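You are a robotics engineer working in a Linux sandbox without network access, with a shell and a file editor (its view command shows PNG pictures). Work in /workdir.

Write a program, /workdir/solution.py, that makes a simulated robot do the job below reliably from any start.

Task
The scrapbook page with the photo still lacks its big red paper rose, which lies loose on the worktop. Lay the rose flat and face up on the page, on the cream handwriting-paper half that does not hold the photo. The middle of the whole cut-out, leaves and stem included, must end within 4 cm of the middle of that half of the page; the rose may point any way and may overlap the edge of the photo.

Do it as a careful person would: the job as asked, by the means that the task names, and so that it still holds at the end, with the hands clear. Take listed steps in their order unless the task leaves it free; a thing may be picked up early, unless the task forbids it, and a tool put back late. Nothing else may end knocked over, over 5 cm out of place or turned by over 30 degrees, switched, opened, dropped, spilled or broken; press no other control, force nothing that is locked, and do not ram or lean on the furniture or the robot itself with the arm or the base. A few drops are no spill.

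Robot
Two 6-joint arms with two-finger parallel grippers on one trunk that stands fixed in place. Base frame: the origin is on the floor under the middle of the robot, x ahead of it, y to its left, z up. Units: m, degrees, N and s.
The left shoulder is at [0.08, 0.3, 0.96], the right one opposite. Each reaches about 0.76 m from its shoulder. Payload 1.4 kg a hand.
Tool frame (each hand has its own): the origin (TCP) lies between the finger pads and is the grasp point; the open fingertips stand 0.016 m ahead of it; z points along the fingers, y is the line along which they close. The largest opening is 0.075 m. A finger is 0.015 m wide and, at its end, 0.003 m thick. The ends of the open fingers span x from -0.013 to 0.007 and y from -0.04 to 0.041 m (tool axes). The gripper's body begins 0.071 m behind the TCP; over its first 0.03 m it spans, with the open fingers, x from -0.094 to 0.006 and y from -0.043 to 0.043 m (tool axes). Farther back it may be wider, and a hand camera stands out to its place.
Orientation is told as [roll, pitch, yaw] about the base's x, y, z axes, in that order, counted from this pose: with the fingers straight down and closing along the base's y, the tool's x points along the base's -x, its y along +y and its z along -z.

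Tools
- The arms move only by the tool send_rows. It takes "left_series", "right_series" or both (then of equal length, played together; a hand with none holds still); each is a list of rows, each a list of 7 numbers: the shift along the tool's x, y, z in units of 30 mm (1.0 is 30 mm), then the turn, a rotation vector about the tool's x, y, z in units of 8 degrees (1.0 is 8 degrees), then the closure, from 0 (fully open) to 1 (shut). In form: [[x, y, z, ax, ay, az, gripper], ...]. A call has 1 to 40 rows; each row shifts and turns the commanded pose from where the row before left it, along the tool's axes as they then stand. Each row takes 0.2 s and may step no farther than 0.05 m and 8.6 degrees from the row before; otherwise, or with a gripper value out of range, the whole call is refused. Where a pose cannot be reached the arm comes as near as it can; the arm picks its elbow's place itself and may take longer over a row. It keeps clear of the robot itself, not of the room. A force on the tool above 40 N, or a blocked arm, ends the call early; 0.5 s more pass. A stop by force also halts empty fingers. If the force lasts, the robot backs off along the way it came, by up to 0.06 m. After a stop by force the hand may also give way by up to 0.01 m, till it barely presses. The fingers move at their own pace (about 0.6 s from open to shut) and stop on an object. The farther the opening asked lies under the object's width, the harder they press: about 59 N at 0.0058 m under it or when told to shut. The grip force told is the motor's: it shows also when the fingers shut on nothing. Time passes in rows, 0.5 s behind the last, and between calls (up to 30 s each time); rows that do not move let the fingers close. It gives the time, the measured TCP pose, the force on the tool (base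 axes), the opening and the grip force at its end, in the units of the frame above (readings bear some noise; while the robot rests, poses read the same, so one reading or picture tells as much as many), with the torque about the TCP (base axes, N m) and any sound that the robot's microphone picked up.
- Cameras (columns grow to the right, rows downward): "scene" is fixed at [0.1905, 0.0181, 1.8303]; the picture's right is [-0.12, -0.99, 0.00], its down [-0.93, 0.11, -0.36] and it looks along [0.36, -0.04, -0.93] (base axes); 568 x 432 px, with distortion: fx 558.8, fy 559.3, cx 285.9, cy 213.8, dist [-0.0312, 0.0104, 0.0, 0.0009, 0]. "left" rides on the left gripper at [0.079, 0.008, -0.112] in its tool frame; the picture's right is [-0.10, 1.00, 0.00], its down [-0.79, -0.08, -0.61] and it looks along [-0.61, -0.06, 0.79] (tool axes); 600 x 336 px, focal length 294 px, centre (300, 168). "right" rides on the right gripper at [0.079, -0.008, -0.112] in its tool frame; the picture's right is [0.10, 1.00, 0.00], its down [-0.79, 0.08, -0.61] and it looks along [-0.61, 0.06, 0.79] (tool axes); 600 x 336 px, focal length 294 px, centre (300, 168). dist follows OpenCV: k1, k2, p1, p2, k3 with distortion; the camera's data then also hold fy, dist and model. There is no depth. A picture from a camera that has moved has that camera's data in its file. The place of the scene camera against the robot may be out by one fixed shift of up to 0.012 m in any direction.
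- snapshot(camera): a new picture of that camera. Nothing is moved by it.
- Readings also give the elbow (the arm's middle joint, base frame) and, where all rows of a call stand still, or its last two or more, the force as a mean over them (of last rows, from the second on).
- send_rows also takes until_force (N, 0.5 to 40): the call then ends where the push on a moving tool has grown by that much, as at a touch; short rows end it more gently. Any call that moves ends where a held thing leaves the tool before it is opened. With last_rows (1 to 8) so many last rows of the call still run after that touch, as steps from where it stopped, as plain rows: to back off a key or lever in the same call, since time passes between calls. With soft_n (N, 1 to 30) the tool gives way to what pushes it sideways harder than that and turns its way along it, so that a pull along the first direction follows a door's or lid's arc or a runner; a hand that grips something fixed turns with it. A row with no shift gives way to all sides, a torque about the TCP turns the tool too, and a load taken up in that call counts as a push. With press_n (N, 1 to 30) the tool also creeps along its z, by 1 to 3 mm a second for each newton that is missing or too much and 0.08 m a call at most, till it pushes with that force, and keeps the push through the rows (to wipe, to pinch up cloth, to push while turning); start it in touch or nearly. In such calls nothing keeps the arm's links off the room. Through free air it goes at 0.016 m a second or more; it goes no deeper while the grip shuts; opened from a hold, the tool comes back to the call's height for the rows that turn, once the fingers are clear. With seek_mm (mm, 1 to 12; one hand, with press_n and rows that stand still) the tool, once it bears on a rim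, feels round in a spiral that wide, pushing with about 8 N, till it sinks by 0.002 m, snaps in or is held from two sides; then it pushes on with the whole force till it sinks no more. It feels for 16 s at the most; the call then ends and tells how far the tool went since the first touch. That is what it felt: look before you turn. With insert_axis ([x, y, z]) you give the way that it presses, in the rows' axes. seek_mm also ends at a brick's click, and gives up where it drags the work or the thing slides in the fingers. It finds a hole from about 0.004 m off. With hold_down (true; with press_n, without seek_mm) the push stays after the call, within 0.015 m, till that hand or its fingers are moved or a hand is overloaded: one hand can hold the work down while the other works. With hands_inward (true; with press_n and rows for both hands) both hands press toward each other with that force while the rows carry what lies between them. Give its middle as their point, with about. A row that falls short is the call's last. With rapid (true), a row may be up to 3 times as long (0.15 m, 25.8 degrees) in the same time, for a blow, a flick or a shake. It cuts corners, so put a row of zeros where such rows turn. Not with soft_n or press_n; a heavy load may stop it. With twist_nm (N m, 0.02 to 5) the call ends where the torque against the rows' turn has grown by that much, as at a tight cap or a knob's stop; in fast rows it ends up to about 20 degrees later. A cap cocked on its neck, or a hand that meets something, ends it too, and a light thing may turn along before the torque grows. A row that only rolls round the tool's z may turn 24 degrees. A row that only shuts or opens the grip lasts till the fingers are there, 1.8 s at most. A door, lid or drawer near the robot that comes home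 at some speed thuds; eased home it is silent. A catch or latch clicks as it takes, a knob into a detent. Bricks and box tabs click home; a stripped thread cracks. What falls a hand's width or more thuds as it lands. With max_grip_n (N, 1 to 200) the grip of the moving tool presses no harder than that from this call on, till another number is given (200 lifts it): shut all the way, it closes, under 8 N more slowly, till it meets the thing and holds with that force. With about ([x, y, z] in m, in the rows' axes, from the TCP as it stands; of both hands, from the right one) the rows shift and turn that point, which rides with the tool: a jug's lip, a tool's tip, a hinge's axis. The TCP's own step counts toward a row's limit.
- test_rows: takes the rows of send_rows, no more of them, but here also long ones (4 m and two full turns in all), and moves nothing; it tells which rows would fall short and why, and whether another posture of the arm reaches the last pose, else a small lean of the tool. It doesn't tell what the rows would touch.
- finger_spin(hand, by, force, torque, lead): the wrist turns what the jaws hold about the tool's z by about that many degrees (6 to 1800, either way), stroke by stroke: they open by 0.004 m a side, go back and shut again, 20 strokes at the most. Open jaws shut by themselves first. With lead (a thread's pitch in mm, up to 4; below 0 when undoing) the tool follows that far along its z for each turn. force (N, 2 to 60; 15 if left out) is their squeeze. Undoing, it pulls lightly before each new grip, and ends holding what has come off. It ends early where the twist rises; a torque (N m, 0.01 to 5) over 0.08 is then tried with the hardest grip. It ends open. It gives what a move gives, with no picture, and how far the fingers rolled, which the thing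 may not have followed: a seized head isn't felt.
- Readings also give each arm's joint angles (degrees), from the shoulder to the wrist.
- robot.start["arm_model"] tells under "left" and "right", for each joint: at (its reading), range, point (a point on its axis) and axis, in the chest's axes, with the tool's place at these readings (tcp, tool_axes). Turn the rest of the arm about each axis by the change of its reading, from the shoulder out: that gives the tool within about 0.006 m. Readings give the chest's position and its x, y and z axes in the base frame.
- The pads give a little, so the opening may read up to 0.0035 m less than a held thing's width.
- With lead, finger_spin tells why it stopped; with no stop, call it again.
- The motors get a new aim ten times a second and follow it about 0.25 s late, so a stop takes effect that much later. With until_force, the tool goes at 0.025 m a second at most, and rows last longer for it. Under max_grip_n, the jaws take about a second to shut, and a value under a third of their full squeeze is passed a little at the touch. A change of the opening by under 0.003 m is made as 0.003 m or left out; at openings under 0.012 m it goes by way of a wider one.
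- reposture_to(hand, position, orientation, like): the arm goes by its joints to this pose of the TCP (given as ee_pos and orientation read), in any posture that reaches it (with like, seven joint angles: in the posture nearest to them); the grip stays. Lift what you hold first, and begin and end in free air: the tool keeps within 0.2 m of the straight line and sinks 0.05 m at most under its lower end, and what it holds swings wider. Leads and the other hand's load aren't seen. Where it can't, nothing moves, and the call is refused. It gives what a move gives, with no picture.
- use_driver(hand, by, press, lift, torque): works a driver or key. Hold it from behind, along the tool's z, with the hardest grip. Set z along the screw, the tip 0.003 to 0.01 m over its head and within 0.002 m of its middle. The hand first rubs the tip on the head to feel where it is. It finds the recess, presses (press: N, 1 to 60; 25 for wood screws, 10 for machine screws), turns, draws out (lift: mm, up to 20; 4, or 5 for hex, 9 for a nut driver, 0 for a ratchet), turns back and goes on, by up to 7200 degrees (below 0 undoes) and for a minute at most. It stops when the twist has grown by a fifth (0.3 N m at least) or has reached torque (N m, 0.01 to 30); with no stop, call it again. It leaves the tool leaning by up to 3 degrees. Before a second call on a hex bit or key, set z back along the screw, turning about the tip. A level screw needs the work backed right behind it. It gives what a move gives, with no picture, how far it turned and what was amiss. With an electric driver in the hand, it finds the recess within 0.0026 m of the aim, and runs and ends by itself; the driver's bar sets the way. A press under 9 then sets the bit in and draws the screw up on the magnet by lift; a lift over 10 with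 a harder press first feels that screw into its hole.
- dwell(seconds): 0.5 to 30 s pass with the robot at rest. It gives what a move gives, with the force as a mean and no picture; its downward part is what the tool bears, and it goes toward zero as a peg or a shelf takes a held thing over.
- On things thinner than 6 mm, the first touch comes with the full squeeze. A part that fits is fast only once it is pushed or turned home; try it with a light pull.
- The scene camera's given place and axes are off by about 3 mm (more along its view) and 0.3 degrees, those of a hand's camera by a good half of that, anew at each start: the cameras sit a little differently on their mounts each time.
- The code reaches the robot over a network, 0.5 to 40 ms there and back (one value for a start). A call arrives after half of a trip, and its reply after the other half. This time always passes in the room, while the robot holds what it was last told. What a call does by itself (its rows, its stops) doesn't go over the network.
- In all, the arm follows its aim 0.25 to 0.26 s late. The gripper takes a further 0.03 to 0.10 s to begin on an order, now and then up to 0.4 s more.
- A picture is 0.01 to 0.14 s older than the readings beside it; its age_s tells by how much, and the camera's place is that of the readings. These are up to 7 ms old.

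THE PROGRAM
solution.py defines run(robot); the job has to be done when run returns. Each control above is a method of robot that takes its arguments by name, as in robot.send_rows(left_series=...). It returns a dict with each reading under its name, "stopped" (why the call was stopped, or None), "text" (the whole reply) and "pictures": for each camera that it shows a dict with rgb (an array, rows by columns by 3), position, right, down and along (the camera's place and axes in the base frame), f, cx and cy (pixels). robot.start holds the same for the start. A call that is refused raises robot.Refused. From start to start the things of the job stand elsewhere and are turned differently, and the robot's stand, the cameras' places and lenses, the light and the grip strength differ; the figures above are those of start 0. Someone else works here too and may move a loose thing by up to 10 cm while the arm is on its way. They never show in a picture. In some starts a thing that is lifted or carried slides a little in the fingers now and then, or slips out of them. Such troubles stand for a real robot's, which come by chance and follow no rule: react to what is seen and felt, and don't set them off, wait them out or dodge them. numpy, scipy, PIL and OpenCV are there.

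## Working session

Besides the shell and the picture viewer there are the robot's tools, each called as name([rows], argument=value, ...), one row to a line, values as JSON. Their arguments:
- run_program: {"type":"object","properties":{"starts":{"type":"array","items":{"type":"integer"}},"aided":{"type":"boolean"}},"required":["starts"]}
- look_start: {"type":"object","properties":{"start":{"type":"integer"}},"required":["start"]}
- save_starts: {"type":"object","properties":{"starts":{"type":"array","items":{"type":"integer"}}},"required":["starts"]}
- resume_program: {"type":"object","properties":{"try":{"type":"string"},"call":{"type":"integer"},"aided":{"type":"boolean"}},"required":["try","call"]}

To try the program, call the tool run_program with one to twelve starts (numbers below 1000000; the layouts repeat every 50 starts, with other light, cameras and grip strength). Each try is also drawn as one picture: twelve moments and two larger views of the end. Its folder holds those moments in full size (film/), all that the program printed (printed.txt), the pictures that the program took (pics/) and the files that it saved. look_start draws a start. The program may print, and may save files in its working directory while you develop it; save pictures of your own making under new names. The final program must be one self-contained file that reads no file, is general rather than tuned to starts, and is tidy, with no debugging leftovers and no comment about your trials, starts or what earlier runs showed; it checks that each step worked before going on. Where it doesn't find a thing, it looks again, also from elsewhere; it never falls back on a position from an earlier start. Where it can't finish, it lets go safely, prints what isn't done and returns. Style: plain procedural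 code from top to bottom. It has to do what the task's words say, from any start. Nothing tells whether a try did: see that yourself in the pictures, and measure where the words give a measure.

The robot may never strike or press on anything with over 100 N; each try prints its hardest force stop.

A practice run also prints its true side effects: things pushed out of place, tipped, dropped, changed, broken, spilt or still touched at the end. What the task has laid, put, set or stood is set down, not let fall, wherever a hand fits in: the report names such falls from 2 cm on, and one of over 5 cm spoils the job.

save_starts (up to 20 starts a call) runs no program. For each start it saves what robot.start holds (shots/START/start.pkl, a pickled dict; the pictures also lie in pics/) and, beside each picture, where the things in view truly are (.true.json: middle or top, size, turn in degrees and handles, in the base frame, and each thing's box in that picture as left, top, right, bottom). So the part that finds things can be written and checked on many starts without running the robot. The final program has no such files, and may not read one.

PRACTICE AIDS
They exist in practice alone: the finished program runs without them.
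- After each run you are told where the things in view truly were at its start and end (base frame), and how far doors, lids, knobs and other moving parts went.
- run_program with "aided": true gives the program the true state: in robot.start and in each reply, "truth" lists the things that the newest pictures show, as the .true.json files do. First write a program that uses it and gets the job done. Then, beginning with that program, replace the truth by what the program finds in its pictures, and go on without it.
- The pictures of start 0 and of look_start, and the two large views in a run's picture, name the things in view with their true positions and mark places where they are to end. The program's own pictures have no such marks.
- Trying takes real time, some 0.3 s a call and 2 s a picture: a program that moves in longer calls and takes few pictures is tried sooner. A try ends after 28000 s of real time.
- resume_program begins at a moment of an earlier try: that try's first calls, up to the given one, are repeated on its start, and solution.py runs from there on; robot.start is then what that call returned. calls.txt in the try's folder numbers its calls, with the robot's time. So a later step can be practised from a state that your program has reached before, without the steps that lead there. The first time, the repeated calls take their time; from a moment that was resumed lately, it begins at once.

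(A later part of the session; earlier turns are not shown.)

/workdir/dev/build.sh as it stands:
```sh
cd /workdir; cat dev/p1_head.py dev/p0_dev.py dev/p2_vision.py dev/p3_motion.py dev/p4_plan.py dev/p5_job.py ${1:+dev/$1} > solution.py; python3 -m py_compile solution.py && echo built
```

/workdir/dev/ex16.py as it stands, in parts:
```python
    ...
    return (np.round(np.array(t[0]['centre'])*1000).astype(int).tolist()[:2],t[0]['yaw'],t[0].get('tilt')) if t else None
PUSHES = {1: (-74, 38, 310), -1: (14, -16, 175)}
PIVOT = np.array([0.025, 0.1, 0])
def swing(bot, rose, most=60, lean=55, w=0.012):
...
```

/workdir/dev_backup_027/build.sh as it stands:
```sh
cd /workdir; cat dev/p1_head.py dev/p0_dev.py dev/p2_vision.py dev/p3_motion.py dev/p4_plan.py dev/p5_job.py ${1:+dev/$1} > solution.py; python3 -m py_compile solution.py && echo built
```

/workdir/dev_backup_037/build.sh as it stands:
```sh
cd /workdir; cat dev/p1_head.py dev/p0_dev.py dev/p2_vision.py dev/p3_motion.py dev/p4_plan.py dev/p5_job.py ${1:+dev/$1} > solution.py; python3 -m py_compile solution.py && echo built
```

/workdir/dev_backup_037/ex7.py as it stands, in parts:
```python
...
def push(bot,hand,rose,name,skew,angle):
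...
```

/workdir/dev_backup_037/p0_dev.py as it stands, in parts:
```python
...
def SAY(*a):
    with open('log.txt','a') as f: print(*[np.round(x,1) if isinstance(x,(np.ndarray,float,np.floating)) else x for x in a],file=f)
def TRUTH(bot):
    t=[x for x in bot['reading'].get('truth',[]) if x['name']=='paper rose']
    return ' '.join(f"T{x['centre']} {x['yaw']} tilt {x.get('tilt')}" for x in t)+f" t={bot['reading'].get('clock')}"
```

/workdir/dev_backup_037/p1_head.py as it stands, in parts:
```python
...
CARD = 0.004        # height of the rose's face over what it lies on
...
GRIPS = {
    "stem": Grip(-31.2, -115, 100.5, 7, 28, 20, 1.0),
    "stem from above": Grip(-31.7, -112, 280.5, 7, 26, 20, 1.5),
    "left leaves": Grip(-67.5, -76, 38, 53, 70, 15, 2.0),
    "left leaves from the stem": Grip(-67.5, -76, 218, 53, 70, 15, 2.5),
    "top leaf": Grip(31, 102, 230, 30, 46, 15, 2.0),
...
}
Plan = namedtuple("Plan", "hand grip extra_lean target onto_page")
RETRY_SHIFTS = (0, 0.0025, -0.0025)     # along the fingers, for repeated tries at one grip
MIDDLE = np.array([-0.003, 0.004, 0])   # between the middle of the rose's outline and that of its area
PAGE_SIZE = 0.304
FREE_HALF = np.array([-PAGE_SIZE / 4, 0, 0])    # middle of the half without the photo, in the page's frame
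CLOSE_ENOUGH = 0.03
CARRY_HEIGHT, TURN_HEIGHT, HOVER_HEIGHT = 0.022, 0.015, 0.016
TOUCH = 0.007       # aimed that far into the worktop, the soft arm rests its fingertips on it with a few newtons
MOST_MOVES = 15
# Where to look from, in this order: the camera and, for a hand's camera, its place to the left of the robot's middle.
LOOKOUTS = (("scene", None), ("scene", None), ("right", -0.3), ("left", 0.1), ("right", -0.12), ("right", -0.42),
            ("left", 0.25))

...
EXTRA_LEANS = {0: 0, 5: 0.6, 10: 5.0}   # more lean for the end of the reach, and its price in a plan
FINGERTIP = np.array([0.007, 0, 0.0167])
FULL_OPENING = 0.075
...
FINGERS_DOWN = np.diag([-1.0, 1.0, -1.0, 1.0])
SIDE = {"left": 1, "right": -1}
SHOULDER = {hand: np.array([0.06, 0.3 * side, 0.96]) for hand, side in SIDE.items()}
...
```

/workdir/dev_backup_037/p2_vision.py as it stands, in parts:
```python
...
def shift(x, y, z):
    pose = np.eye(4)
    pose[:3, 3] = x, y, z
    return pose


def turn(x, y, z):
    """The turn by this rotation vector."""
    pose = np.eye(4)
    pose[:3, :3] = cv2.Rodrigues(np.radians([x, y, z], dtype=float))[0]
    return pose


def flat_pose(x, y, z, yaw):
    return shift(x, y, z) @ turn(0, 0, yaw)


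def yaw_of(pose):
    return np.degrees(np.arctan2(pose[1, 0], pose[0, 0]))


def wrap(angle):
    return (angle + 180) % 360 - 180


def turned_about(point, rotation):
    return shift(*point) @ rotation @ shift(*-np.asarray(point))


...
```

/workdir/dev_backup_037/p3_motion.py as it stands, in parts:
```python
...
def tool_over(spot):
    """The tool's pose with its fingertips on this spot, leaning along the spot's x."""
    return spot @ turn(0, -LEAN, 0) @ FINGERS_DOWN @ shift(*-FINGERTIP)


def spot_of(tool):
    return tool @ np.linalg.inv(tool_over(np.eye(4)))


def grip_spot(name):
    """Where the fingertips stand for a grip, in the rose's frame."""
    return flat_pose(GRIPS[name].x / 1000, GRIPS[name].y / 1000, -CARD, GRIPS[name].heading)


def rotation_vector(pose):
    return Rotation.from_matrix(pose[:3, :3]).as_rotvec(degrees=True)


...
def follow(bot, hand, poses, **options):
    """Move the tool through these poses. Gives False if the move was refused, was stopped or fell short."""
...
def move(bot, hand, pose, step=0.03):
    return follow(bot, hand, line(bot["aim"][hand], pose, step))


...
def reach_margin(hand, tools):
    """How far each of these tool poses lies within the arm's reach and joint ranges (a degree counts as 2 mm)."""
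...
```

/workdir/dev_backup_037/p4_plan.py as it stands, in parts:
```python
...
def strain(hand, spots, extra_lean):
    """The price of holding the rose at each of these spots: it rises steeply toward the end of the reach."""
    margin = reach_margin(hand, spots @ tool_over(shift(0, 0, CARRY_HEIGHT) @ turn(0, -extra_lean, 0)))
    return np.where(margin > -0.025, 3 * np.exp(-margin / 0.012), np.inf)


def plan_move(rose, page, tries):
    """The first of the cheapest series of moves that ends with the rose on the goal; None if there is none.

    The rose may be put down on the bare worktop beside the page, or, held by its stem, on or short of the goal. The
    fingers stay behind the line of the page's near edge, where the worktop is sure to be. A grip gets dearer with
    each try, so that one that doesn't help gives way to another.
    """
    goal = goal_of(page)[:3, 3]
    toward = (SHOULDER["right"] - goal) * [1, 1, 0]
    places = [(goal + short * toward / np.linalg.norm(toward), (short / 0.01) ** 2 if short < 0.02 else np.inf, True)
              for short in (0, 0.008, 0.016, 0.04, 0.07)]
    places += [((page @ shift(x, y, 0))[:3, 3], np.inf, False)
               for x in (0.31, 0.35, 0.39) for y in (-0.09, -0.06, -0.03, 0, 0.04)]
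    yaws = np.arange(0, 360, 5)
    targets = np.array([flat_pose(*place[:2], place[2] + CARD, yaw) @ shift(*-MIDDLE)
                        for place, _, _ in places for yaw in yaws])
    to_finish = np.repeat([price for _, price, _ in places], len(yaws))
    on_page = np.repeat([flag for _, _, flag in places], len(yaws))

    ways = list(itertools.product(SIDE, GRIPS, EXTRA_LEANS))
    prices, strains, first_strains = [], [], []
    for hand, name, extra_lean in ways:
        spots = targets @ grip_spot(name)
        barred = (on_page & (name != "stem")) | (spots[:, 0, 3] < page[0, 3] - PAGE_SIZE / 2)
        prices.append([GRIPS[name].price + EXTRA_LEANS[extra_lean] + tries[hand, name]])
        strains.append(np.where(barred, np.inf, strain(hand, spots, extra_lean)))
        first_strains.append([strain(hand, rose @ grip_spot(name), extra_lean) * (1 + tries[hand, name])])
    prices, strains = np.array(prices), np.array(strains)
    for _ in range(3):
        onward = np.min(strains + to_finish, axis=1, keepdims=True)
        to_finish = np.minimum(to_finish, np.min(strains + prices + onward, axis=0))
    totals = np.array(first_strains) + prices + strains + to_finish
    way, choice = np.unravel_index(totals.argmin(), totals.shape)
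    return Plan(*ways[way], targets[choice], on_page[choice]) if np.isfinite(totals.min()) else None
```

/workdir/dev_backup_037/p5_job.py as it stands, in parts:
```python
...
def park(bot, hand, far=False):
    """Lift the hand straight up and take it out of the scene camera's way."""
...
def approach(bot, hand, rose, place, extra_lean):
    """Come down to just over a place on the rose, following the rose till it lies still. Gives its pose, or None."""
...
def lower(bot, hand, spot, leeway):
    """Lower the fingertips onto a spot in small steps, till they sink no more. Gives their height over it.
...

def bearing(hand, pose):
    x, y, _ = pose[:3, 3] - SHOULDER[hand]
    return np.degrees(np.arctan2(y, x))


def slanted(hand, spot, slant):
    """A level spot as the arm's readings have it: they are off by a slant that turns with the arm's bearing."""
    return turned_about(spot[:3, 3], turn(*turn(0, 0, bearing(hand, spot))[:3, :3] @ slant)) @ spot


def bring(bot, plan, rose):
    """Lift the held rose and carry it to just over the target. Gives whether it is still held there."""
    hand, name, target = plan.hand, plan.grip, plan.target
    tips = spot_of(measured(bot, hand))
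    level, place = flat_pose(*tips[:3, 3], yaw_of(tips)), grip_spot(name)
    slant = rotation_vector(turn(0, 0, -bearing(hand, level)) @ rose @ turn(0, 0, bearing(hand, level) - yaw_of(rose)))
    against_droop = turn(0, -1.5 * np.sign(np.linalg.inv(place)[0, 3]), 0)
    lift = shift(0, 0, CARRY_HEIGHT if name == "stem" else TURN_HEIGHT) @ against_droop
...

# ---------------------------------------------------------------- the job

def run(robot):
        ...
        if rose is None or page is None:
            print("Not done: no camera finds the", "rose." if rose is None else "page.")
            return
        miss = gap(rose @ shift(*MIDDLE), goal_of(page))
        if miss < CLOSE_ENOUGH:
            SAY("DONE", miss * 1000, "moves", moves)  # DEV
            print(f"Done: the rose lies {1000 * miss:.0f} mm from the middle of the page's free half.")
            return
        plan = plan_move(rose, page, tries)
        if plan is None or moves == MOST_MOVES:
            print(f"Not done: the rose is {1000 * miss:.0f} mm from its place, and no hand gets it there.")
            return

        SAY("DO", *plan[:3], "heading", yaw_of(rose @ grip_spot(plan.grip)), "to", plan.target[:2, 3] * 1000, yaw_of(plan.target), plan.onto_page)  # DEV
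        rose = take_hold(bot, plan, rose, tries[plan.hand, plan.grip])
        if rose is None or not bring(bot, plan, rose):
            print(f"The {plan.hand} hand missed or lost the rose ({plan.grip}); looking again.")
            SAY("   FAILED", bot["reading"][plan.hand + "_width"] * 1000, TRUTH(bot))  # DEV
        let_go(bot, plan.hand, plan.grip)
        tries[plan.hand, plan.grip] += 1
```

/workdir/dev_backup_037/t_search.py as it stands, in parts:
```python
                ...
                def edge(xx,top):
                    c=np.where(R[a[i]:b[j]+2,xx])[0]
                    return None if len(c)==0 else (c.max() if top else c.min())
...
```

resume_program(try="034_start31", call=19, aided=true)

```text
start 31: the program ran to its end; ended at 62 s after 40 calls; force stops 0; side effects: none; picture: runs/038_start31/film.png
truly, at the start (base frame, m): paper rose middle [0.634, -0.413, 0.903], turned 24.0 degrees; scrapbook page middle [0.62, 0.0, 0.9], turned -90.0 degrees; foam square middle [0.733, 0.293, 0.901], turned -90.0 degrees; foam square middle [0.733, 0.281, 0.901], turned -90.0 degrees; foam square middle [0.733, 0.269, 0.901], turned -90.0 degrees; foam square middle [0.745, 0.269, 0.901], turned -90.0 degrees; foam square middle [0.745, 0.256, 0.901], turned -90.0 degrees; foam square middle [0.745, 0.244, 0.901], turned -90.0 degrees; foam square middle [0.745, 0.231, 0.901], turned -90.0 degrees; foam square middle [0.758, 0.256, 0.901], turned -90.0 degrees; foam square middle [0.758, 0.244, 0.901], turned -90.0 degrees; foam square middle [0.758, 0.231, 0.901], turned -90.0 degrees; foam square middle [0.758, 0.219, 0.901], turned -90.0 degrees; foam square middle [0.758, 0.207, 0.901], turned -90.0 degrees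; foam square liner middle [0.77, 0.25, 0.9], turned -90.0 degrees; foam square middle [0.77, 0.231, 0.901], turned -90.0 degrees
truly, at the end (base frame, m): paper rose middle [0.748, -0.381, 0.903], turned 66.0 degrees; scrapbook page middle [0.62, 0.0, 0.9], turned -90.0 degrees; top right drawer unit drawer middle [0.677, -0.6, 0.779], slid to 0.0 (shut 0.0, open 0.475); top left drawer unit drawer middle [0.677, 0.6, 0.779], slid to 0.0 (shut 0.0, open 0.475); foam square middle [0.733, 0.293, 0.901], turned -90.0 degrees
truly, parts that move: top left drawer unit drawer slides from 0 (shut) to 475 (open) mm: 0 at the start, 0 to 0 on the way, 0 at the end; top right drawer unit drawer slides from 0 (shut) to 475 (open) mm: 0 at the start, 0 to 0 on the way, 0 at the end; second right drawer unit drawer slides from 0 (shut) to 475 (open) mm: 0 at the start, 0 to 0 on the way, 0 at the end; top middle drawer unit drawer slides from 0 (shut) to 475 (open) mm: 0 at the start, 0 to 0 on the way, 0 at the end
```

```bash
cd /workdir && cut -c1-220 runs/038*/log.txt
```

```text
   settled [-0.3  0.2 -0.3] None 27.3
   settled [ 0.5  0.1 -1.4] None 29.5
survey scene [ 679.1 -372.1   23.3] [627.1   3.7 -90.1] [(0.71, 1.0), (0.66, 1.0)] T[0.672, -0.378, 0.903] 23.0 tilt 0 t=29.5
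   high chg 8.1 tip [-28.9   8.6  60.6] tilt [ 0.2 -2.2] [(0.8, 0.91)] T[0.672, -0.378, 0.903] 23.0 tilt 0 t=34.0
   low chg 4.5 tip [ 1.2  4.3 23. ] tilt [ 0.2 -2.3] [(0.81, 0.76)] T[0.672, -0.378, 0.903] 23.0 tilt 0 t=35.9
   margins [33. 46. 58. 69. 81. 92. 61. 29. -4.]
   margins [92. 78. 66. 54. 42. 31. 18.  5. -9.]
   land [0.7, 0.1, 22.6, 4.6] .. [0.5, -0.5, 7.0, 5.0] [0.4, 0.8, 4.7, 5.2] [0.1, 0.5, 4.3, 7.3] [0.9, 1.0, 3.9, 9.4] [-1.4, -0.3, 3.7]
   start 3.9 ([672, -378], 23.0, 0)
   arc 0.0 True [-0.4  1.8  3.5] [-7.0, 0.8, 1.4] ([675, -379], 25.0, 0)
   arc 10.0 True [-0.6 -0.1  3.6] [-6.9, 3.2, 1.5] ([689, -384], 35.0, 0)
   arc 20.0 True [0.9 0.9 3.1] [-1.7, 0.9, 0.7] ([702, -387], 45.0, 0)
   arc 30.0 True [0.2 0.4 2.2] [-5.2, 3.2, 0.9] ([711, -390], 52.0, 0)
   arc 40.0 True [0.9 1.1 0.9] [-8.7, 4.0, 0.8] ([728, -387], 60.0, 0)
   arc 50.0 True [ 0.8  0.7 -0.2] [-14.0, 5.5, 0.5] ([748, -381], 66.0, 0)
   settled [ 2.2  0.4 -2.5] None 62.4
survey scene [ 754.7 -375.1   65.9] [627.1   3.7 -90.1] [(0.73, 1.0), (0.66, 1.0)] T[0.748, -0.381, 0.903] 66.0 tilt 0 t=62.4
RESULT from 23 turned 43 moved [76. -3.]
plan ('right', 'top leaf from above', 10)
```

```bash
cd /workdir && ls runs/038_start31/pics | grep png; cat dev/mont.py
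```

```text
023_scene.png
031_scene.png
033_right.png
036_right.png
050_right.png
052_right.png
054_right.png
056_right.png
059_right.png
061_right.png
063_right.png
069_scene.png
import cv2,glob,numpy as np,sys
def mont(files,cols=3,sc=1.0,out='/workdir/dev/v.png'):
    im=[]
    for x in files:
        i=cv2.imread(x)
        i=cv2.resize(i,(int(600*sc),int(336*sc)),interpolation=cv2.INTER_CUBIC) if i.shape[0]==336 else cv2.copyMakeBorder(cv2.resize(i,(int(442*sc),int(336*sc)),interpolation=cv2.INTER_AREA),0,0,0,int(600*sc)-int(442*sc),0)
        cv2.putText(i,x.split('/')[-3][-8:]+' '+x.split('/')[-1][:-4],(3,14),0,0.45,(0,255,0),1); im.append(i)
    while len(im)%cols: im.append(im[0]*0)
    cv2.imwrite(out,np.vstack([np.hstack(im[i:i+cols]) for i in range(0,len(im),cols)]))
if __name__=='__main__': mont(sys.argv[3:],int(sys.argv[1]),float(sys.argv[2]))
```

```bash
cd /workdir && python3 dev/mont.py 3 0.8 runs/038_start31/pics/{031_scene,050_right,052_right,054_right,056_right,059_right,061_right,063_right,069_scene}.png
```

```text
(no output)
```

View /workdir/dev/v.png

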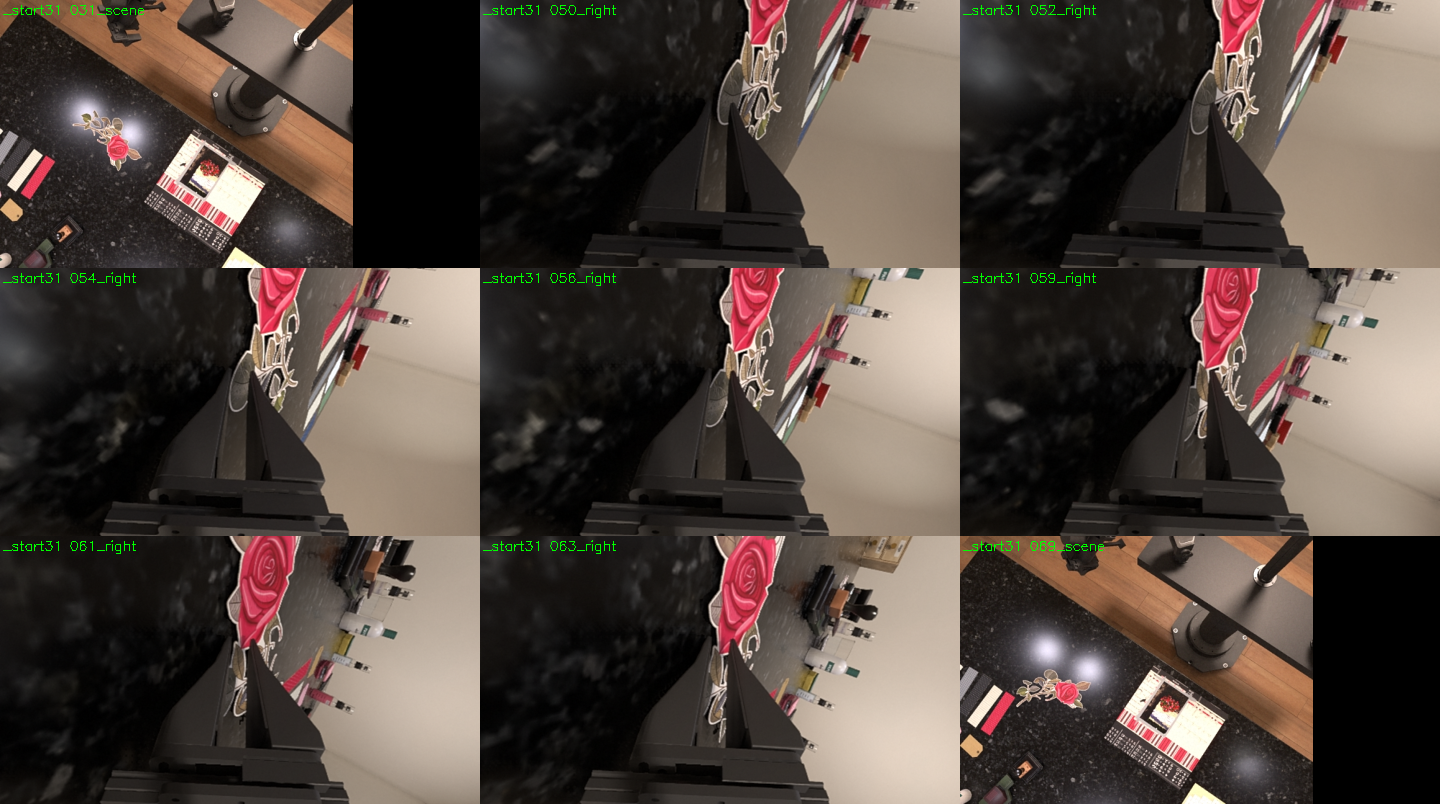

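```bash
cd /workdir && python3 - <<'EOF'
s=open('dev/ex16.py').read()
s=s.replace("PUSHES = {1: (-74, 38, 310), -1: (14, -16, 175)}\nPIVOT = np.array([0.025, 0.1, 0])","PUSHES = {1: (-60, 45, 275), -1: (14, -16, 175)}\nPIVOT = np.array([0.063, 0.052, 0])")
s=s.replace("most=60","most=62")
open('dev/ex16.py','w').write(s)
EOF
sh dev/build.sh ex16.py
```

```text
built
```

resume_program(try="034_start31", call=19, aided=true)

```text
start 31: the program ran to its end; ended at 68 s after 45 calls; force stops 0; side effects: none; picture: runs/039_start31/film.png
truly, at the start (base frame, m): paper rose middle [0.634, -0.413, 0.903], turned 24.0 degrees; scrapbook page middle [0.62, 0.0, 0.9], turned -90.0 degrees; foam square middle [0.733, 0.293, 0.901], turned -90.0 degrees; foam square middle [0.733, 0.281, 0.901], turned -90.0 degrees; foam square middle [0.733, 0.269, 0.901], turned -90.0 degrees; foam square middle [0.745, 0.269, 0.901], turned -90.0 degrees; foam square middle [0.745, 0.256, 0.901], turned -90.0 degrees; foam square middle [0.745, 0.244, 0.901], turned -90.0 degrees; foam square middle [0.745, 0.231, 0.901], turned -90.0 degrees; foam square middle [0.758, 0.256, 0.901], turned -90.0 degrees; foam square middle [0.758, 0.244, 0.901], turned -90.0 degrees; foam square middle [0.758, 0.231, 0.901], turned -90.0 degrees; foam square middle [0.758, 0.219, 0.901], turned -90.0 degrees; foam square middle [0.758, 0.207, 0.901], turned -90.0 degrees; foam square liner middle [0.77, 0.25, 0.9], turned -90.0 degrees; foam square middle [0.77, 0.231, 0.901], turned -90.0 degrees
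truly, at the end (base frame, m): paper rose middle [0.759, -0.382, 0.903], turned 88.0 degrees; scrapbook page middle [0.62, 0.0, 0.9], turned -90.0 degrees; top right drawer unit drawer middle [0.677, -0.6, 0.779], slid to 0.0 (shut 0.0, open 0.475); top left drawer unit drawer middle [0.677, 0.6, 0.779], slid to 0.0 (shut 0.0, open 0.475); foam square middle [0.733, 0.306, 0.901], turned -90.0 degrees; foam square middle [0.733, 0.293, 0.901], turned -90.0 degrees
truly, parts that move: top right drawer unit drawer slides from 0 (shut) to 475 (open) mm: 0 at the start, 0 to 0 on the way, 0 at the end; top left drawer unit drawer slides from 0 (shut) to 475 (open) mm: 0 at the start, 0 to 0 on the way, 0 at the end; border punch lever turns from 0 (shut) to 14 (open) degrees: -0 at the start, -0 to -0 on the way, -0 at the end
```

```bash
cd /workdir && cut -c1-220 runs/039*/log.txt
```

```text
   settled [-0.3  0.2 -0.3] None 27.3
   settled [ 0.5  0.1 -1.4] None 29.5
survey scene [ 679.1 -372.1   23.3] [627.1   3.7 -90.1] [(0.71, 1.0), (0.66, 1.0)] T[0.672, -0.378, 0.903] 23.0 tilt 0 t=29.5
   high chg 6.5 tip [-33.2   4.6  59.1] tilt [ 0.4 -2.4] [(0.78, 0.79)] T[0.672, -0.378, 0.903] 23.0 tilt 0 t=34.3
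   low chg 5.1 tip [-2.1  3.5  9.8] tilt [ 0.2 -2.1] [(0.75, 0.57)] T[0.672, -0.378, 0.903] 23.0 tilt 0 t=36.2
   margins [-53. -25.  -3.  15.  30.  43.  55.  66.  60.]
   margins [ 47.  72.  90. 102.  93.  79.  67.  56.  44.]
   land [0.4, -0.4, 16.6, -1.4] .. [-0.3, 0.4, 1.0, 6.5] [0.3, 0.3, -1.4, 6.6] [-0.0, 0.5, -1.7, 8.8] [0.2, 0.5, -1.8, 11.2] [0.2, 0.2, 3.7]
   start -1.8 ([672, -378], 23.0, 0)
   arc 0.0 True [-7.2  1.  -1.7] [-8.0, -1.0, 2.2] ([672, -378], 23.0, 0)
   arc 10.0 True [3.7 1.1 0.2] [10.6, 1.6, 1.0] ([688, -387], 35.0, 0)
   arc 20.0 True [4.5 2.3 1.8] [5.9, 1.6, 2.2] ([702, -391], 45.0, 0)
   arc 30.0 True [6.2 1.4 3. ] [4.5, 1.5, 1.4] ([718, -393], 57.0, 0)
   arc 40.0 True [ 4.8 -1.2  3.8] [0.5, 0.3, 1.5] ([732, -392], 67.0, 0)
   arc 50.0 True [ 2.2 -0.9  3.9] [-8.0, 0.8, 0.5] ([745, -388], 77.0, 0)
   arc 60.0 True [ 2.2 -1.3  3.8] [-7.6, 2.3, 1.4] ([759, -382], 88.0, 0)
   settled [-0.9  0.7 -7.1] None 68.4
survey scene [ 765.4 -375.3   87.9] [627.1   3.7 -90.1] [(0.75, 1.0), (0.66, 1.0)] T[0.759, -0.382, 0.903] 88.0 tilt 0 t=68.4
RESULT from 23 turned 65 moved [86. -3.]
plan ('right', 'top leaf', 5)
```

```bash
cd /workdir && ls runs | tail -3 && sed -n 1,60p dev/t_sweep.py && grep -h "truly" -r runs/034_start31/*.txt 2>/dev/null | head -2; ls shots | wc -l
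```

```text
037_start37
038_start31
039_start31
import json,time,sys
exec(''.join(open(f'dev/{p}.py').read() for p in ('p1_head','p0_dev','p2_vision','p3_motion','p4_plan')))
from multiprocessing import Pool
OUT=corners(ROSE_OUTLINE)/1000
D=np.concatenate([a+(b-a)*np.linspace(0,1,6,endpoint=False)[:,None] for a,b in zip(OUT,np.roll(OUT,-1,0))])
def brg(p):
    x,y,_=p[:3,3]-SHOULDER['right']; return np.degrees(np.arctan2(y,x))
def path(rose,slant,depth,length):
    fr=flat_pose(*rose[:2,3],WORKTOP,brg(rose)+slant)
    o=(np.linalg.inv(fr)@rose)[:2,[0,1,3]]@np.c_[OUT,np.ones(len(OUT))].T
    x=o[0].min()+depth; y=o[1][o[0]<x+0.02].min(); yc=o[1][o[0]<x].min()
    return fr@shift(x,y-0.025,0),fr@shift(x,yc+length,0)
def push(rose,a,b,mu=0.8,c=0.065):
    p=a[:2,3].copy(); d=b[:2,3]-p; n=int(np.linalg.norm(d)/0.001); d=d/n
    for _ in range(n):
        p+=d
        w=(rose[:2,:2]@D.T).T+rose[:2,3]; k=np.linalg.norm(w-p,axis=1).argmin(); e=w[k]-p; dist=np.linalg.norm(e)
        if dist<0.005:
            nn=e/dist; r=w[k]-rose[:2,3]; j=np.array([-r[1],r[0]]); M=np.eye(2)+np.outer(j,j)/c**2
            f=np.linalg.solve(M,d); t=np.array([-nn[1],nn[0]])
            if f@nn<=0 and d@nn<=0: continue
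            if abs(f@t)>mu*(f@nn):
                f=nn+np.sign(f@t)*mu*t; f*=max(0,(d@nn))/(nn@M@f)
            rose=flat_pose(*(rose[:2,3]+f),rose[2,3],yaw_of(rose)+np.degrees(j@f/c**2))
    return rose
L=[]
for s in range(40):
    t=json.load(open(f'/workdir/shots/{s}/pics/000_scene.true.json'))['things']
    L.append(([x for x in t if x['name']=='paper rose'][0]['centre'],[x for x in t if x['name']=='scrapbook page'][0]['centre']))
def case(i):
    rng=np.random.default_rng(i); r,p=L[i%40]
    a=rng.uniform(0,6.283); d=rng.uniform(.05,.1)*(rng.random()<0.4)
    return flat_pose(r[0]+d*np.cos(a)+rng.normal()*.007,r[1]+d*np.sin(a),0.904,rng.uniform(0,360)),flat_pose(*p[:2],0.9,-90)
def price(i):
    pl=plan_move(*case(i),Counter()); return pl.price,pl.grip,pl.extra_lean
def trial(arg):
    i,par,lim=arg; rose,page=case(i); ms=[]
    for n in range(6):
        if plan_move(rose,page,Counter()).price<lim: break
        a,b=path(rose,*par); a=flat_pose(*a[:3,3],brg(a)); ms.append(reach_margin('right',tool_over(a@shift(0,0,.016))))
        rose=push(rose,a,b)
    return n,min(ms),rose[1,3]-case(i)[0][1,3],rose[0,3]-case(i)[0][0,3]
if __name__=='__main__':
  with Pool(8) as P:
    R=P.map(price,range(2400)); pr=np.array([r[0] for r in R])
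    print(np.histogram(pr,[0,3,5,8,10,12,15,20,25,30,40,100,np.inf])[0])
    for lo,hi in ((0,8),(8,12),(12,15),(15,20),(20,30),(30,1e9)):
        print(lo,hi,Counter((r[1],r[2]) for r in R if lo<=r[0]<hi).most_common(9))
    for lim in (15,):
      bad=np.nonzero(pr>=lim)[0]; print(len(bad))
      for par in [(s,d,l) for s in (0,20,35,50) for d in (0.025,0.04) for l in (0.06,0.09)]:
        T=np.array(P.map(trial,[(i,par,lim) for i in bad]))
        print(par,np.bincount(T[:,0].astype(int),minlength=6),'margin',np.percentile(T[:,1]*1000,[0,5,25]).round(),'dy',np.percentile(T[:,2]*1000,[50,100]).round(),'dx',np.percentile(T[:,3]*1000,[0,50,100]).round())
40
```

```bash
cd /workdir && python3 - <<'EOF'
import re
def sub(path, old, new):
    s=open(path).read(); assert s.count(old)==1, (path, old, s.count(old)); open(path,'w').write(s.replace(old,new))
sub('dev/p1_head.py','''Plan = namedtuple("Plan", "hand grip extra_lean target onto_page")
RETRY_SHIFTS = (0, 0.0025, -0.0025)     # along the fingers, for repeated tries at one grip
''','''Plan = namedtuple("Plan", "hand grip extra_lean target onto_page")
RETRY_SHIFTS = (0, 0.0025, -0.0025)     # along the fingers, for repeated tries at one grip

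# Straight edges to push at where no grip is within reach: x and y (mm), the way of the push, and x and y (mm) of the
# point that the rose then swings about, anticlockwise.
Edge = namedtuple("Edge", "x y heading pivot")
EDGES = {"round leaf": Edge(-60, 45, 275, (66, 47)), "right leaf": Edge(68, 27, 113, (-68, 16))}
Push = namedtuple("Push", "hand edge roll angle")
PUSH_PRICE = 8
PUSH_LEAN, PUSH_OPENING, RUN_UP = 55, 0.012, 0.014

''')
sub('dev/p3_motion.py','''def rotation_vector(pose):''','''def edge_spot(name):
    """Where a fingertip meets an edge to push at, in the rose's frame."""
    return flat_pose(EDGES[name].x / 1000, EDGES[name].y / 1000, -CARD, EDGES[name].heading)


def swung(name, angle):
    """The rose's pose, in its frame as it lay before, once a push at this edge has turned it so far."""
    return turned_about(np.r_[EDGES[name].pivot, 0] / 1000, turn(0, 0, angle))


def pushing_tool(roll):
    """The tool's pose over a spot at the origin when it is rolled onto its side, so that one fingertip pushes."""
    tip = np.array([-0.003, -np.sign(roll) * (PUSH_OPENING / 2 + 0.003), FINGERTIP[2]])
    return turn(0, -PUSH_LEAN, 0) @ FINGERS_DOWN @ turn(0, 0, roll) @ shift(*-tip)


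def rotation_vector(pose):''')
sub('dev/p4_plan.py','''def plan_move(rose, page, tries):''','''def ways_to_take(rose, tries):
    """Each hand, grip and extra lean, with its price anywhere and its strain where the rose lies.

    A grip gets dearer with each try, so that one that doesn't help gives way to another.
    """
    ways = list(itertools.product(SIDE, GRIPS, EXTRA_LEANS))
    prices = [GRIPS[name].price + EXTRA_LEANS[extra_lean] + tries[hand, name] for hand, name, extra_lean in ways]
    strains = [strain(hand, rose @ grip_spot(name), extra_lean) * (1 + tries[hand, name])
               for hand, name, extra_lean in ways]
    return ways, np.array(prices)[:, None], np.array(strains)[:, None]


def plan_push(rose, tries):
    """The push that makes a rose at the end of the reach easiest to take; None if no push is worth its price."""
    _, prices, strains = ways_to_take(rose, tries)
    best, best_price = None, np.min(prices + strains)
    for hand, name, roll in itertools.product(SIDE, EDGES, (90, -90)):
        for angle in range(0, 75, 5):
            pushed = rose @ swung(name, angle)
            margin = reach_margin(hand, pushed @ edge_spot(name) @ pushing_tool(roll))
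            price = PUSH_PRICE * (1 + tries[hand, name]) + angle / 15
            if margin < 0.005 or price > best_price:
                break
            _, prices, strains = ways_to_take(pushed, tries)
            price += np.min(prices + strains)
            if price < best_price:
                best, best_price = Push(hand, name, roll, angle), price
    return best


def plan_move(rose, page, tries):''')
sub('dev/p4_plan.py','''    fingers stay behind the line of the page's near edge, where the worktop is sure to be. A grip gets dearer with
    each try, so that one that doesn't help gives way to another.
''','''    fingers stay behind the line of the page's near edge, where the worktop is sure to be.
''')
s=open('dev/p4_plan.py').read()
a=s.index("    ways = list(itertools.product(SIDE, GRIPS, EXTRA_LEANS))\n    prices, strains, first_strains"); b=s.index("    for _ in range(3):")
s=s[:a]+'''    ways, prices, first_strains = ways_to_take(rose, tries)
    strains = np.empty((len(ways), len(targets)))
    for way, (hand, name, extra_lean) in enumerate(ways):
        spots = targets @ grip_spot(name)
        barred = (on_page & (name != "stem")) | (spots[:, 0, 3] < page[0, 3] - PAGE_SIZE / 2)
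        strains[way] = np.where(barred, np.inf, strain(hand, spots, extra_lean))
'''+s[b:].replace("np.array(first_strains)","first_strains")
open('dev/p4_plan.py','w').write(s)
EOF
cat > dev/t_push.py <<'EOF'
import json,time,sys
exec(''.join(open(f'dev/{p}.py').read() for p in ('p1_head','p0_dev','p2_vision','p3_motion','p4_plan')))
def hard(r):
    w,p,s=ways_to_take(r,Counter()); k=(p+s).argmin(); return float((p+s).min()),w[k]
t0=time.time()
for y in (-0.2,-0.33,-0.47):
  for x in (0.62,0.65,0.68,0.71,0.74):
    row=[]
    for yaw in range(0,360,15):
        r=flat_pose(x,y,0.904,yaw); h,w=hard(r); p=plan_push(r,Counter())
        if p is None: row.append('   .   ' if h<8 else f'  {min(h,99):3.0f}  ')
        else:
            h2,_=hard(r@swung(p.edge,p.angle)); row.append(f'{p.edge[1]}{p.angle:02d}>{min(h2,99):2.0f} ')
    print(f'{x:.2f} {y:.2f} '+''.join(row))
print('           '+''.join(f'  {a:3d}  ' for a in range(0,360,15)), time.time()-t0)
EOF
export OMP_NUM_THREADS=1 OPENBLAS_NUM_THREADS=1; python3 dev/t_push.py
```

```text
0.62 -0.20    .      .      .      .      .      .      .      .      .      .      .      .      .      .      .      .      .      .      .      .      .      .      .      .   
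0.65 -0.20    .      .      12     10     12     .      .      .      .      .      .      .      .      .      .      .      .      .      .      .      .      .      .      .   
0.68 -0.20    .      .      99  o65> 3 o40> 3    .      .      .      .      .      .      .      .      .       8     10     .      .      .      .      .      .      .      .   
0.71 -0.20    .      11     99  o60> 7 o55> 4     9     .      .      .      .      .      .      .      13  i35> 2 i25> 1    .      .      .      .      .      .      .      .   
0.74 -0.20    .      99     99     99  o50> 8 o40> 4    .      .      .      .      .      .      15     33  i45> 2 i30> 2    .      .      .      .      .      .      .      .   
0.62 -0.33    .      .      .      .      .      .      .      .      .      .      .      .      .      .      .      .      .      .      .      .      .      .      .      .   
0.65 -0.33    .       9      9      9     .      .      .      .      .      .      .      .      .      .      .      .      .      .      .      .      .      .      .      .   
0.68 -0.33    .      99  o65> 3 o40> 3    .      .      .      .      .      .      .      .      .      .       9     .      .      .      .      .      .      .      .      .   
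0.71 -0.33    .      99  o65> 6 o55> 4 o30> 3    .      .      .      .      .      .      .      12  i35> 2 i25> 2    .      .      .      .      .      .      .      .      .   
0.74 -0.33    13     99     99  o50> 8 o45> 4    .      .      .      .      .      .      10     24     29  i30> 2     8     .      .      .      .      .      .      .      .   
0.62 -0.47    .      .       8     .      .      .      .      .      .      .      .      .      .      .      .      .      .      .      .      .      .      .      .      .   
0.65 -0.47    15  o65> 3 o40> 3    .      .      .      .      .      .      .      .      .      .      .      .      .      .      .      .      .      .      .      .      .   
0.68 -0.47    99  o65> 6 o55> 3 o30> 3    .      .      .      .      .      .      .      11     11  i25> 1    .      .      .      .      .      .      .      .      .      .   
0.71 -0.47    99     99  o55> 7 o45> 4    .      .      .      .      .      .      .      18     19  i30> 2     9     .      .      .      .      .      .      .      .      .   
0.74 -0.47    99     99  o50>14 o40> 9    12     .      .      .      .      .      11     99     99  i35> 3 i25> 2    .      .      .      .      .      .      .      .      16  
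               0     15     30     45     60     75     90    105    120    135    150    165    180    195    210    225    240    255    270    285    300    315    330    345   5.85978889465332
```

```bash
cd /workdir && cat > dev/t_push2.py <<'EOF'
exec(open('dev/t_push.py').read().split("t0=time")[0])
for x,y,yaw in ((.68,-.33,15),(.68,-.2,30),(.71,-.33,15),(.71,-.2,30),(.68,-.47,0),(.71,-.47,15),(.74,-.33,30),(.672,-.378,23),(.697,-.347,36),(.705,-.302,60),(.678,-.499,23)):
    r=flat_pose(x,y,.904,yaw); print(x,y,yaw, hard(r), plan_push(r,Counter()))
    A=range(0,101,10)
    for roll in (90,-90): print('   ',roll,[round(1000*float(reach_margin('right',r@swung('round leaf',a)@edge_spot('round leaf')@pushing_tool(roll)))) for a in A])
    print('    hard',[round(min(99,hard(r@swung('round leaf',a))[0])) for a in A])
    print('    grips',{n:round(1000*float(reach_margin('right',r@grip_spot(n)@tool_over(shift(0,0,CARRY_HEIGHT)@turn(0,-10,0))))) for n in GRIPS})
EOF
export OMP_NUM_THREADS=1 OPENBLAS_NUM_THREADS=1; python3 dev/t_push2.py
```

```text
0.68 -0.33 15 (inf, ('left', 'stem', 0)) None
    90 [-105, -61, -24, 3, 25, 43, 58, 52, 15, -26, -69]
    -90 [-27, 16, 50, 73, 85, 80, 64, 49, 34, 18, -14]
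    hard [99, 99, 99, 99, 99, 15, 8, 6, 5, 4, 4]
    grips {'stem': -243, 'stem from above': -30, 'left leaves': -25, 'left leaves from the stem': -170, 'top leaf': -222, 'top leaf from the right': -247, 'top leaf from above': -190, 'thorn': -254}
0.68 -0.2 30 (inf, ('left', 'stem', 0)) None
    90 [-92, -49, -15, 10, 30, 47, 62, 38, 0, -42, -86]
    -90 [-17, 23, 54, 74, 83, 75, 60, 45, 30, 5, -28]
    hard [99, 99, 99, 99, 99, 13, 8, 6, 5, 4, 4]
    grips {'stem': -260, 'stem from above': -35, 'left leaves': -47, 'left leaves from the stem': -175, 'top leaf': -218, 'top leaf from the right': -244, 'top leaf from above': -184, 'thorn': -260}
0.71 -0.33 15 (inf, ('left', 'stem', 0)) None
    90 [-102, -59, -24, 3, 25, 42, 56, 24, -13, -54, -97]
    -90 [-54, -11, 22, 44, 56, 58, 52, 37, 16, -11, -43]
    hard [99, 99, 99, 99, 99, 99, 16, 11, 10, 9, 9]
    grips {'stem': -270, 'stem from above': -58, 'left leaves': -50, 'left leaves from the stem': -199, 'top leaf': -250, 'top leaf from the right': -275, 'top leaf from above': -218, 'thorn': -283}
0.71 -0.2 30 (inf, ('left', 'stem', 0)) None
    90 [-87, -46, -14, 11, 31, 47, 43, 9, -30, -71, -115]
    -90 [-41, -1, 28, 47, 55, 54, 44, 28, 4, -24, -57]
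    hard [99, 99, 99, 99, 99, 99, 15, 11, 11, 10, 10]
    grips {'stem': -289, 'stem from above': -63, 'left leaves': -74, 'left leaves from the stem': -203, 'top leaf': -243, 'top leaf from the right': -270, 'top leaf from above': -209, 'thorn': -289}
0.68 -0.47 0 (inf, ('left', 'stem', 0)) None
    90 [-113, -68, -31, -2, 20, 38, 54, 36, 0, -40, -83]
    -90 [-59, -15, 21, 46, 60, 64, 59, 46, 26, 0, -30]
    hard [99, 99, 99, 99, 99, 99, 16, 11, 9, 8, 8]
    grips {'stem': -255, 'stem from above': -52, 'left leaves': -32, 'left leaves from the stem': -192, 'top leaf': -251, 'top leaf from the right': -275, 'top leaf from above': -220, 'thorn': -276}
0.71 -0.47 15 (inf, ('left', 'stem', 0)) None
    90 [-53, -19, 7, 27, 44, 45, 12, -26, -67, -110, -155]
    -90 [-13, 19, 39, 50, 51, 43, 27, 5, -22, -54, -90]
    hard [99, 99, 99, 99, 99, 19, 12, 11, 11, 11, 14]
    grips {'stem': -330, 'stem from above': -73, 'left leaves': -128, 'left leaves from the stem': -210, 'top leaf': -223, 'top leaf from the right': -254, 'top leaf from above': -184, 'thorn': -297}
0.74 -0.33 30 (inf, ('left', 'stem', 0)) None
    90 [-43, -11, 13, 32, 48, 31, -3, -42, -83, -127, -172]
    -90 [-8, 21, 38, 46, 44, 34, 17, -7, -36, -69, -106]
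    hard [99, 99, 99, 99, 99, 19, 13, 12, 12, 14, 20]
    grips {'stem': -347, 'stem from above': -82, 'left leaves': -150, 'left leaves from the stem': -216, 'top leaf': -219, 'top leaf from the right': -251, 'top leaf from above': -178, 'thorn': -304}
0.672 -0.378 23 (23.890933947058326, ('right', 'stem from above', 10)) Push(hand='right', edge='round leaf', roll=-90, angle=65)
    90 [-55, -20, 7, 28, 46, 61, 63, 25, -16, -60, -105]
    -90 [39, 72, 93, 95, 77, 61, 46, 31, 16, -2, -39]
    hard [24, 99, 99, 22, 8, 6, 4, 3, 3, 3, 3]
    grips {'stem': -280, 'stem from above': -21, 'left leaves': -84, 'left leaves from the stem': -157, 'top leaf': -171, 'top leaf from the right': -201, 'top leaf from above': -133, 'thorn': -243}
0.697 -0.347 36 (inf, ('left', 'stem', 0)) Push(hand='right', edge='round leaf', roll=-90, angle=60)
    90 [-21, 6, 27, 45, 60, 56, 18, -23, -66, -111, -157]
    -90 [62, 84, 95, 78, 62, 47, 32, 17, -10, -46, -85]
    hard [99, 99, 99, 12, 6, 5, 4, 3, 3, 4, 6]
    grips {'stem': -328, 'stem from above': -42, 'left leaves': -150, 'left leaves from the stem': -167, 'top leaf': -148, 'top leaf from the right': -183, 'top leaf from above': -104, 'thorn': -255}
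0.705 -0.302 60 (16.042417683525223, ('right', 'top leaf from above', 10)) Push(hand='right', edge='round leaf', roll=90, angle=30)
    90 [27, 45, 60, 75, 40, -2, -45, -90, -136, -182, -227]
    -90 [97, 79, 62, 47, 32, 17, -1, -24, -64, -106, -150]
    hard [16, 7, 5, 3, 3, 3, 3, 3, 3, 5, 9]
    grips {'stem': -376, 'stem from above': -57, 'left leaves': -242, 'left leaves from the stem': -143, 'top leaf': -58, 'top leaf from the right': -102, 'top leaf from above': -9, 'thorn': -230}
0.678 -0.499 23 (inf, ('left', 'stem', 0)) Push(hand='right', edge='round leaf', roll=-90, angle=65)
    90 [-18, 8, 28, 46, 61, 45, 7, -35, -78, -123, -169]
    -90 [55, 76, 86, 77, 61, 46, 31, 11, -21, -57, -97]
    hard [99, 99, 99, 13, 7, 6, 5, 4, 4, 5, 8]
    grips {'stem': -340, 'stem from above': -52, 'left leaves': -163, 'left leaves from the stem': -176, 'top leaf': -154, 'top leaf from the right': -190, 'top leaf from above': -110, 'thorn': -265}
```

```bash
cd /workdir && python3 - <<'EOF'
def sub(path, old, new):
    s=open(path).read(); assert s.count(old)==1, (path, old, s.count(old)); open(path,'w').write(s.replace(old,new))
s=open('dev/p3_motion.py').read()
a=s.index("def edge_spot"); b=s.index("def pushing_tool")
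s=s[:a]+'''def bearing(hand, pose):
    x, y, _ = pose[:3, 3] - SHOULDER[hand]
    return np.degrees(np.arctan2(y, x))


def swung(rose, name, angle):
    """The rose's pose once a push at this edge has turned it so far."""
    return rose @ turned_about(np.r_[EDGES[name].pivot, 0] / 1000, turn(0, 0, angle))


def push_spot(hand, rose, name, angle):
    """Where the fingertip stands at that point of the push. It points between the push's way and the arm's."""
    spot = swung(rose, name, angle) @ flat_pose(EDGES[name].x / 1000, EDGES[name].y / 1000, -CARD, EDGES[name].heading)
    return spot @ turn(0, 0, np.clip(wrap(bearing(hand, spot) - yaw_of(spot)) / 2, -35, 35))


'''+s[b:]
open('dev/p3_motion.py','w').write(s)
sub('dev/p5_job.py','''def bearing(hand, pose):
    x, y, _ = pose[:3, 3] - SHOULDER[hand]
    return np.degrees(np.arctan2(y, x))


''','')
sub('dev/p1_head.py','PUSH_LEAN, PUSH_OPENING, RUN_UP = 55, 0.012, 0.014','PUSH_LEAN, PUSH_OPENING = 55, 0.012\nRUN_UP = -8         # the fingertip comes down that many degrees of the swing short of the edge')
sub('dev/p4_plan.py','''        for angle in range(0, 75, 5):
            pushed = rose @ swung(name, angle)
            margin = reach_margin(hand, pushed @ edge_spot(name) @ pushing_tool(roll))
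''','''        for angle in range(RUN_UP, 90, 4):
            margin = reach_margin(hand, push_spot(hand, rose, name, angle) @ pushing_tool(roll))
''')
sub('dev/p4_plan.py','ways_to_take(pushed, tries)','ways_to_take(swung(rose, name, angle), tries)')
sub('dev/p5_job.py','''# ---------------------------------------------------------------- the job
''','''def push_round(bot, push, rose):
    """Swing the rose round on the worktop with one fingertip. Gives whether the whole push was made."""
    hand, name = push.hand, push.edge
    bot["closure"][hand] = 1 - PUSH_OPENING / FULL_OPENING
    rose = approach(bot, hand, rose, np.linalg.inv(rose) @ push_spot(hand, rose, name, 2 * RUN_UP), 0)
    if rose is None:
        return False
    start, tool = push_spot(hand, rose, name, RUN_UP), pushing_tool(push.roll)
    way_down = [shift(0, 0, 0.03) @ bot["aim"][hand]] + [start @ shift(0, 0, z) @ tool for z in (0.045, 0.018)]
    if not all(move(bot, hand, pose, 0.02) for pose in way_down):
        return False
    if lower(bot, hand, start @ shift(*spot_of(tool)[:3, 3]), 0.005) > 2 * CARD:
        return False
    pressed = np.linalg.inv(start) @ bot["aim"][hand]
    there, back = range(RUN_UP, push.angle + 1, 2), range(push.angle, push.angle + RUN_UP - 1, -2)
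    return follow(bot, hand, [push_spot(hand, rose, name, angle) @ pressed for angle in (*there, push.angle, *back)])


# ---------------------------------------------------------------- the job
''')
sub('dev/p5_job.py','''        plan = plan_move(rose, page, tries)
        if plan is None or moves == MOST_MOVES:
            print(f"Not done: the rose is {1000 * miss:.0f} mm from its place, and no hand gets it there.")
            return

''','''        push, plan = plan_push(rose, tries), plan_move(rose, page, tries)
        if (push is None and plan is None) or moves == MOST_MOVES:
            print(f"Not done: the rose is {1000 * miss:.0f} mm from its place, and no hand gets it there.")
            return

        if push is not None:
            SAY("DO", push)  # DEV
            if not push_round(bot, push, rose):
                print(f"The {push.hand} hand couldn't push the rose round; looking again.")
                SAY("   FAILED", TRUTH(bot))  # DEV
            park(bot, push.hand)
            tries[push.hand, push.edge] += 1
            continue

''')
EOF
sed -i 's/hard(r@swung(p.edge,p.angle))/hard(swung(r,p.edge,p.angle))/' dev/t_push.py
export OMP_NUM_THREADS=1 OPENBLAS_NUM_THREADS=1; python3 dev/t_push.py; sh dev/build.sh
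```

```text
0.62 -0.20    .      .      .      .      .      .      .      .      .      .      .      .      .      .      .      .      .      .      .      .      .      .      .      .   
0.65 -0.20    .      .   o-8> 3    10     12     .      .      .      .      .      .      .      .      .      .      .      .      .      .      .      .      .      .      .   
0.68 -0.20    .      .   o-8> 9 o64> 3 o40> 3    .      .      .      .      .      .      .      .      .       8     10     .      .      .      .      .      .      .      .   
0.71 -0.20    .      11  o76>11 o60> 7 o52> 4     9     .      .      .      .      .      .      .   i48> 2 i32> 2 i20> 2    .      .      .      .      .      .      .      .   
0.74 -0.20    .      99     99  o60>12 o48> 8 o40> 4    .      .      .      .      .      .      15  i56> 2 i44> 2 i28> 2    .      .      .      .      .      .      .      .   
0.62 -0.33    .      .      .      .      .      .      .      .      .      .      .      .      .      .      .      .      .      .      .      .      .      .      .      .   
0.65 -0.33    .       9      9      9     .      .      .      .      .      .      .      .      .      .      .      .      .      .      .      .      .      .      .      .   
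0.68 -0.33    .   o-8> 4 o64> 3 o40> 3    .      .      .      .      .      .      .      .      .      .       9     .      .      .      .      .      .      .      .      .   
0.71 -0.33    .   o-8>11 o64> 7 o56> 4 o32> 3    .      .      .      .      .      .      .      12  i40> 2 i28> 1    .      .      .      .      .      .      .      .      .   
0.74 -0.33    13  o68>32 o64>12 o52> 8 o44> 4    .      .      .      .      .      .      10  i60> 2 i44> 2 i32> 2     8     .      .      .      .      .      .      .      .   
0.62 -0.47    .      .       8     .      .      .      .      .      .      .      .      .      .      .      .      .      .      .      .      .      .      .      .      .   
0.65 -0.47 o-8> 3 o64> 3 o40> 3    .      .      .      .      .      .      .      .      .      .      .      .      .      .      .      .      .      .      .      .      .   
0.68 -0.47 o-8> 5 o80> 5 o56> 3 o32> 3    .      .      .      .      .      .      .      11     11  i28> 1    .      .      .      .      .      .      .      .      .      .   
0.71 -0.47 o-8>13 o68>11 o52> 7 o44> 4    .      .      .      .      .      .      .   i56> 2 i44> 2 i32> 2     9     .      .      .      .      .      .      .      .      .   
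0.74 -0.47    99     99  o48>15 o40> 9    12     .      .      .      .      .      11  i60> 4 i48> 4 i36> 3 i24> 2    .      .      .      .      .      .      .      .      16  
               0     15     30     45     60     75     90    105    120    135    150    165    180    195    210    225    240    255    270    285    300    315    330    345   11.476468801498413
built
```

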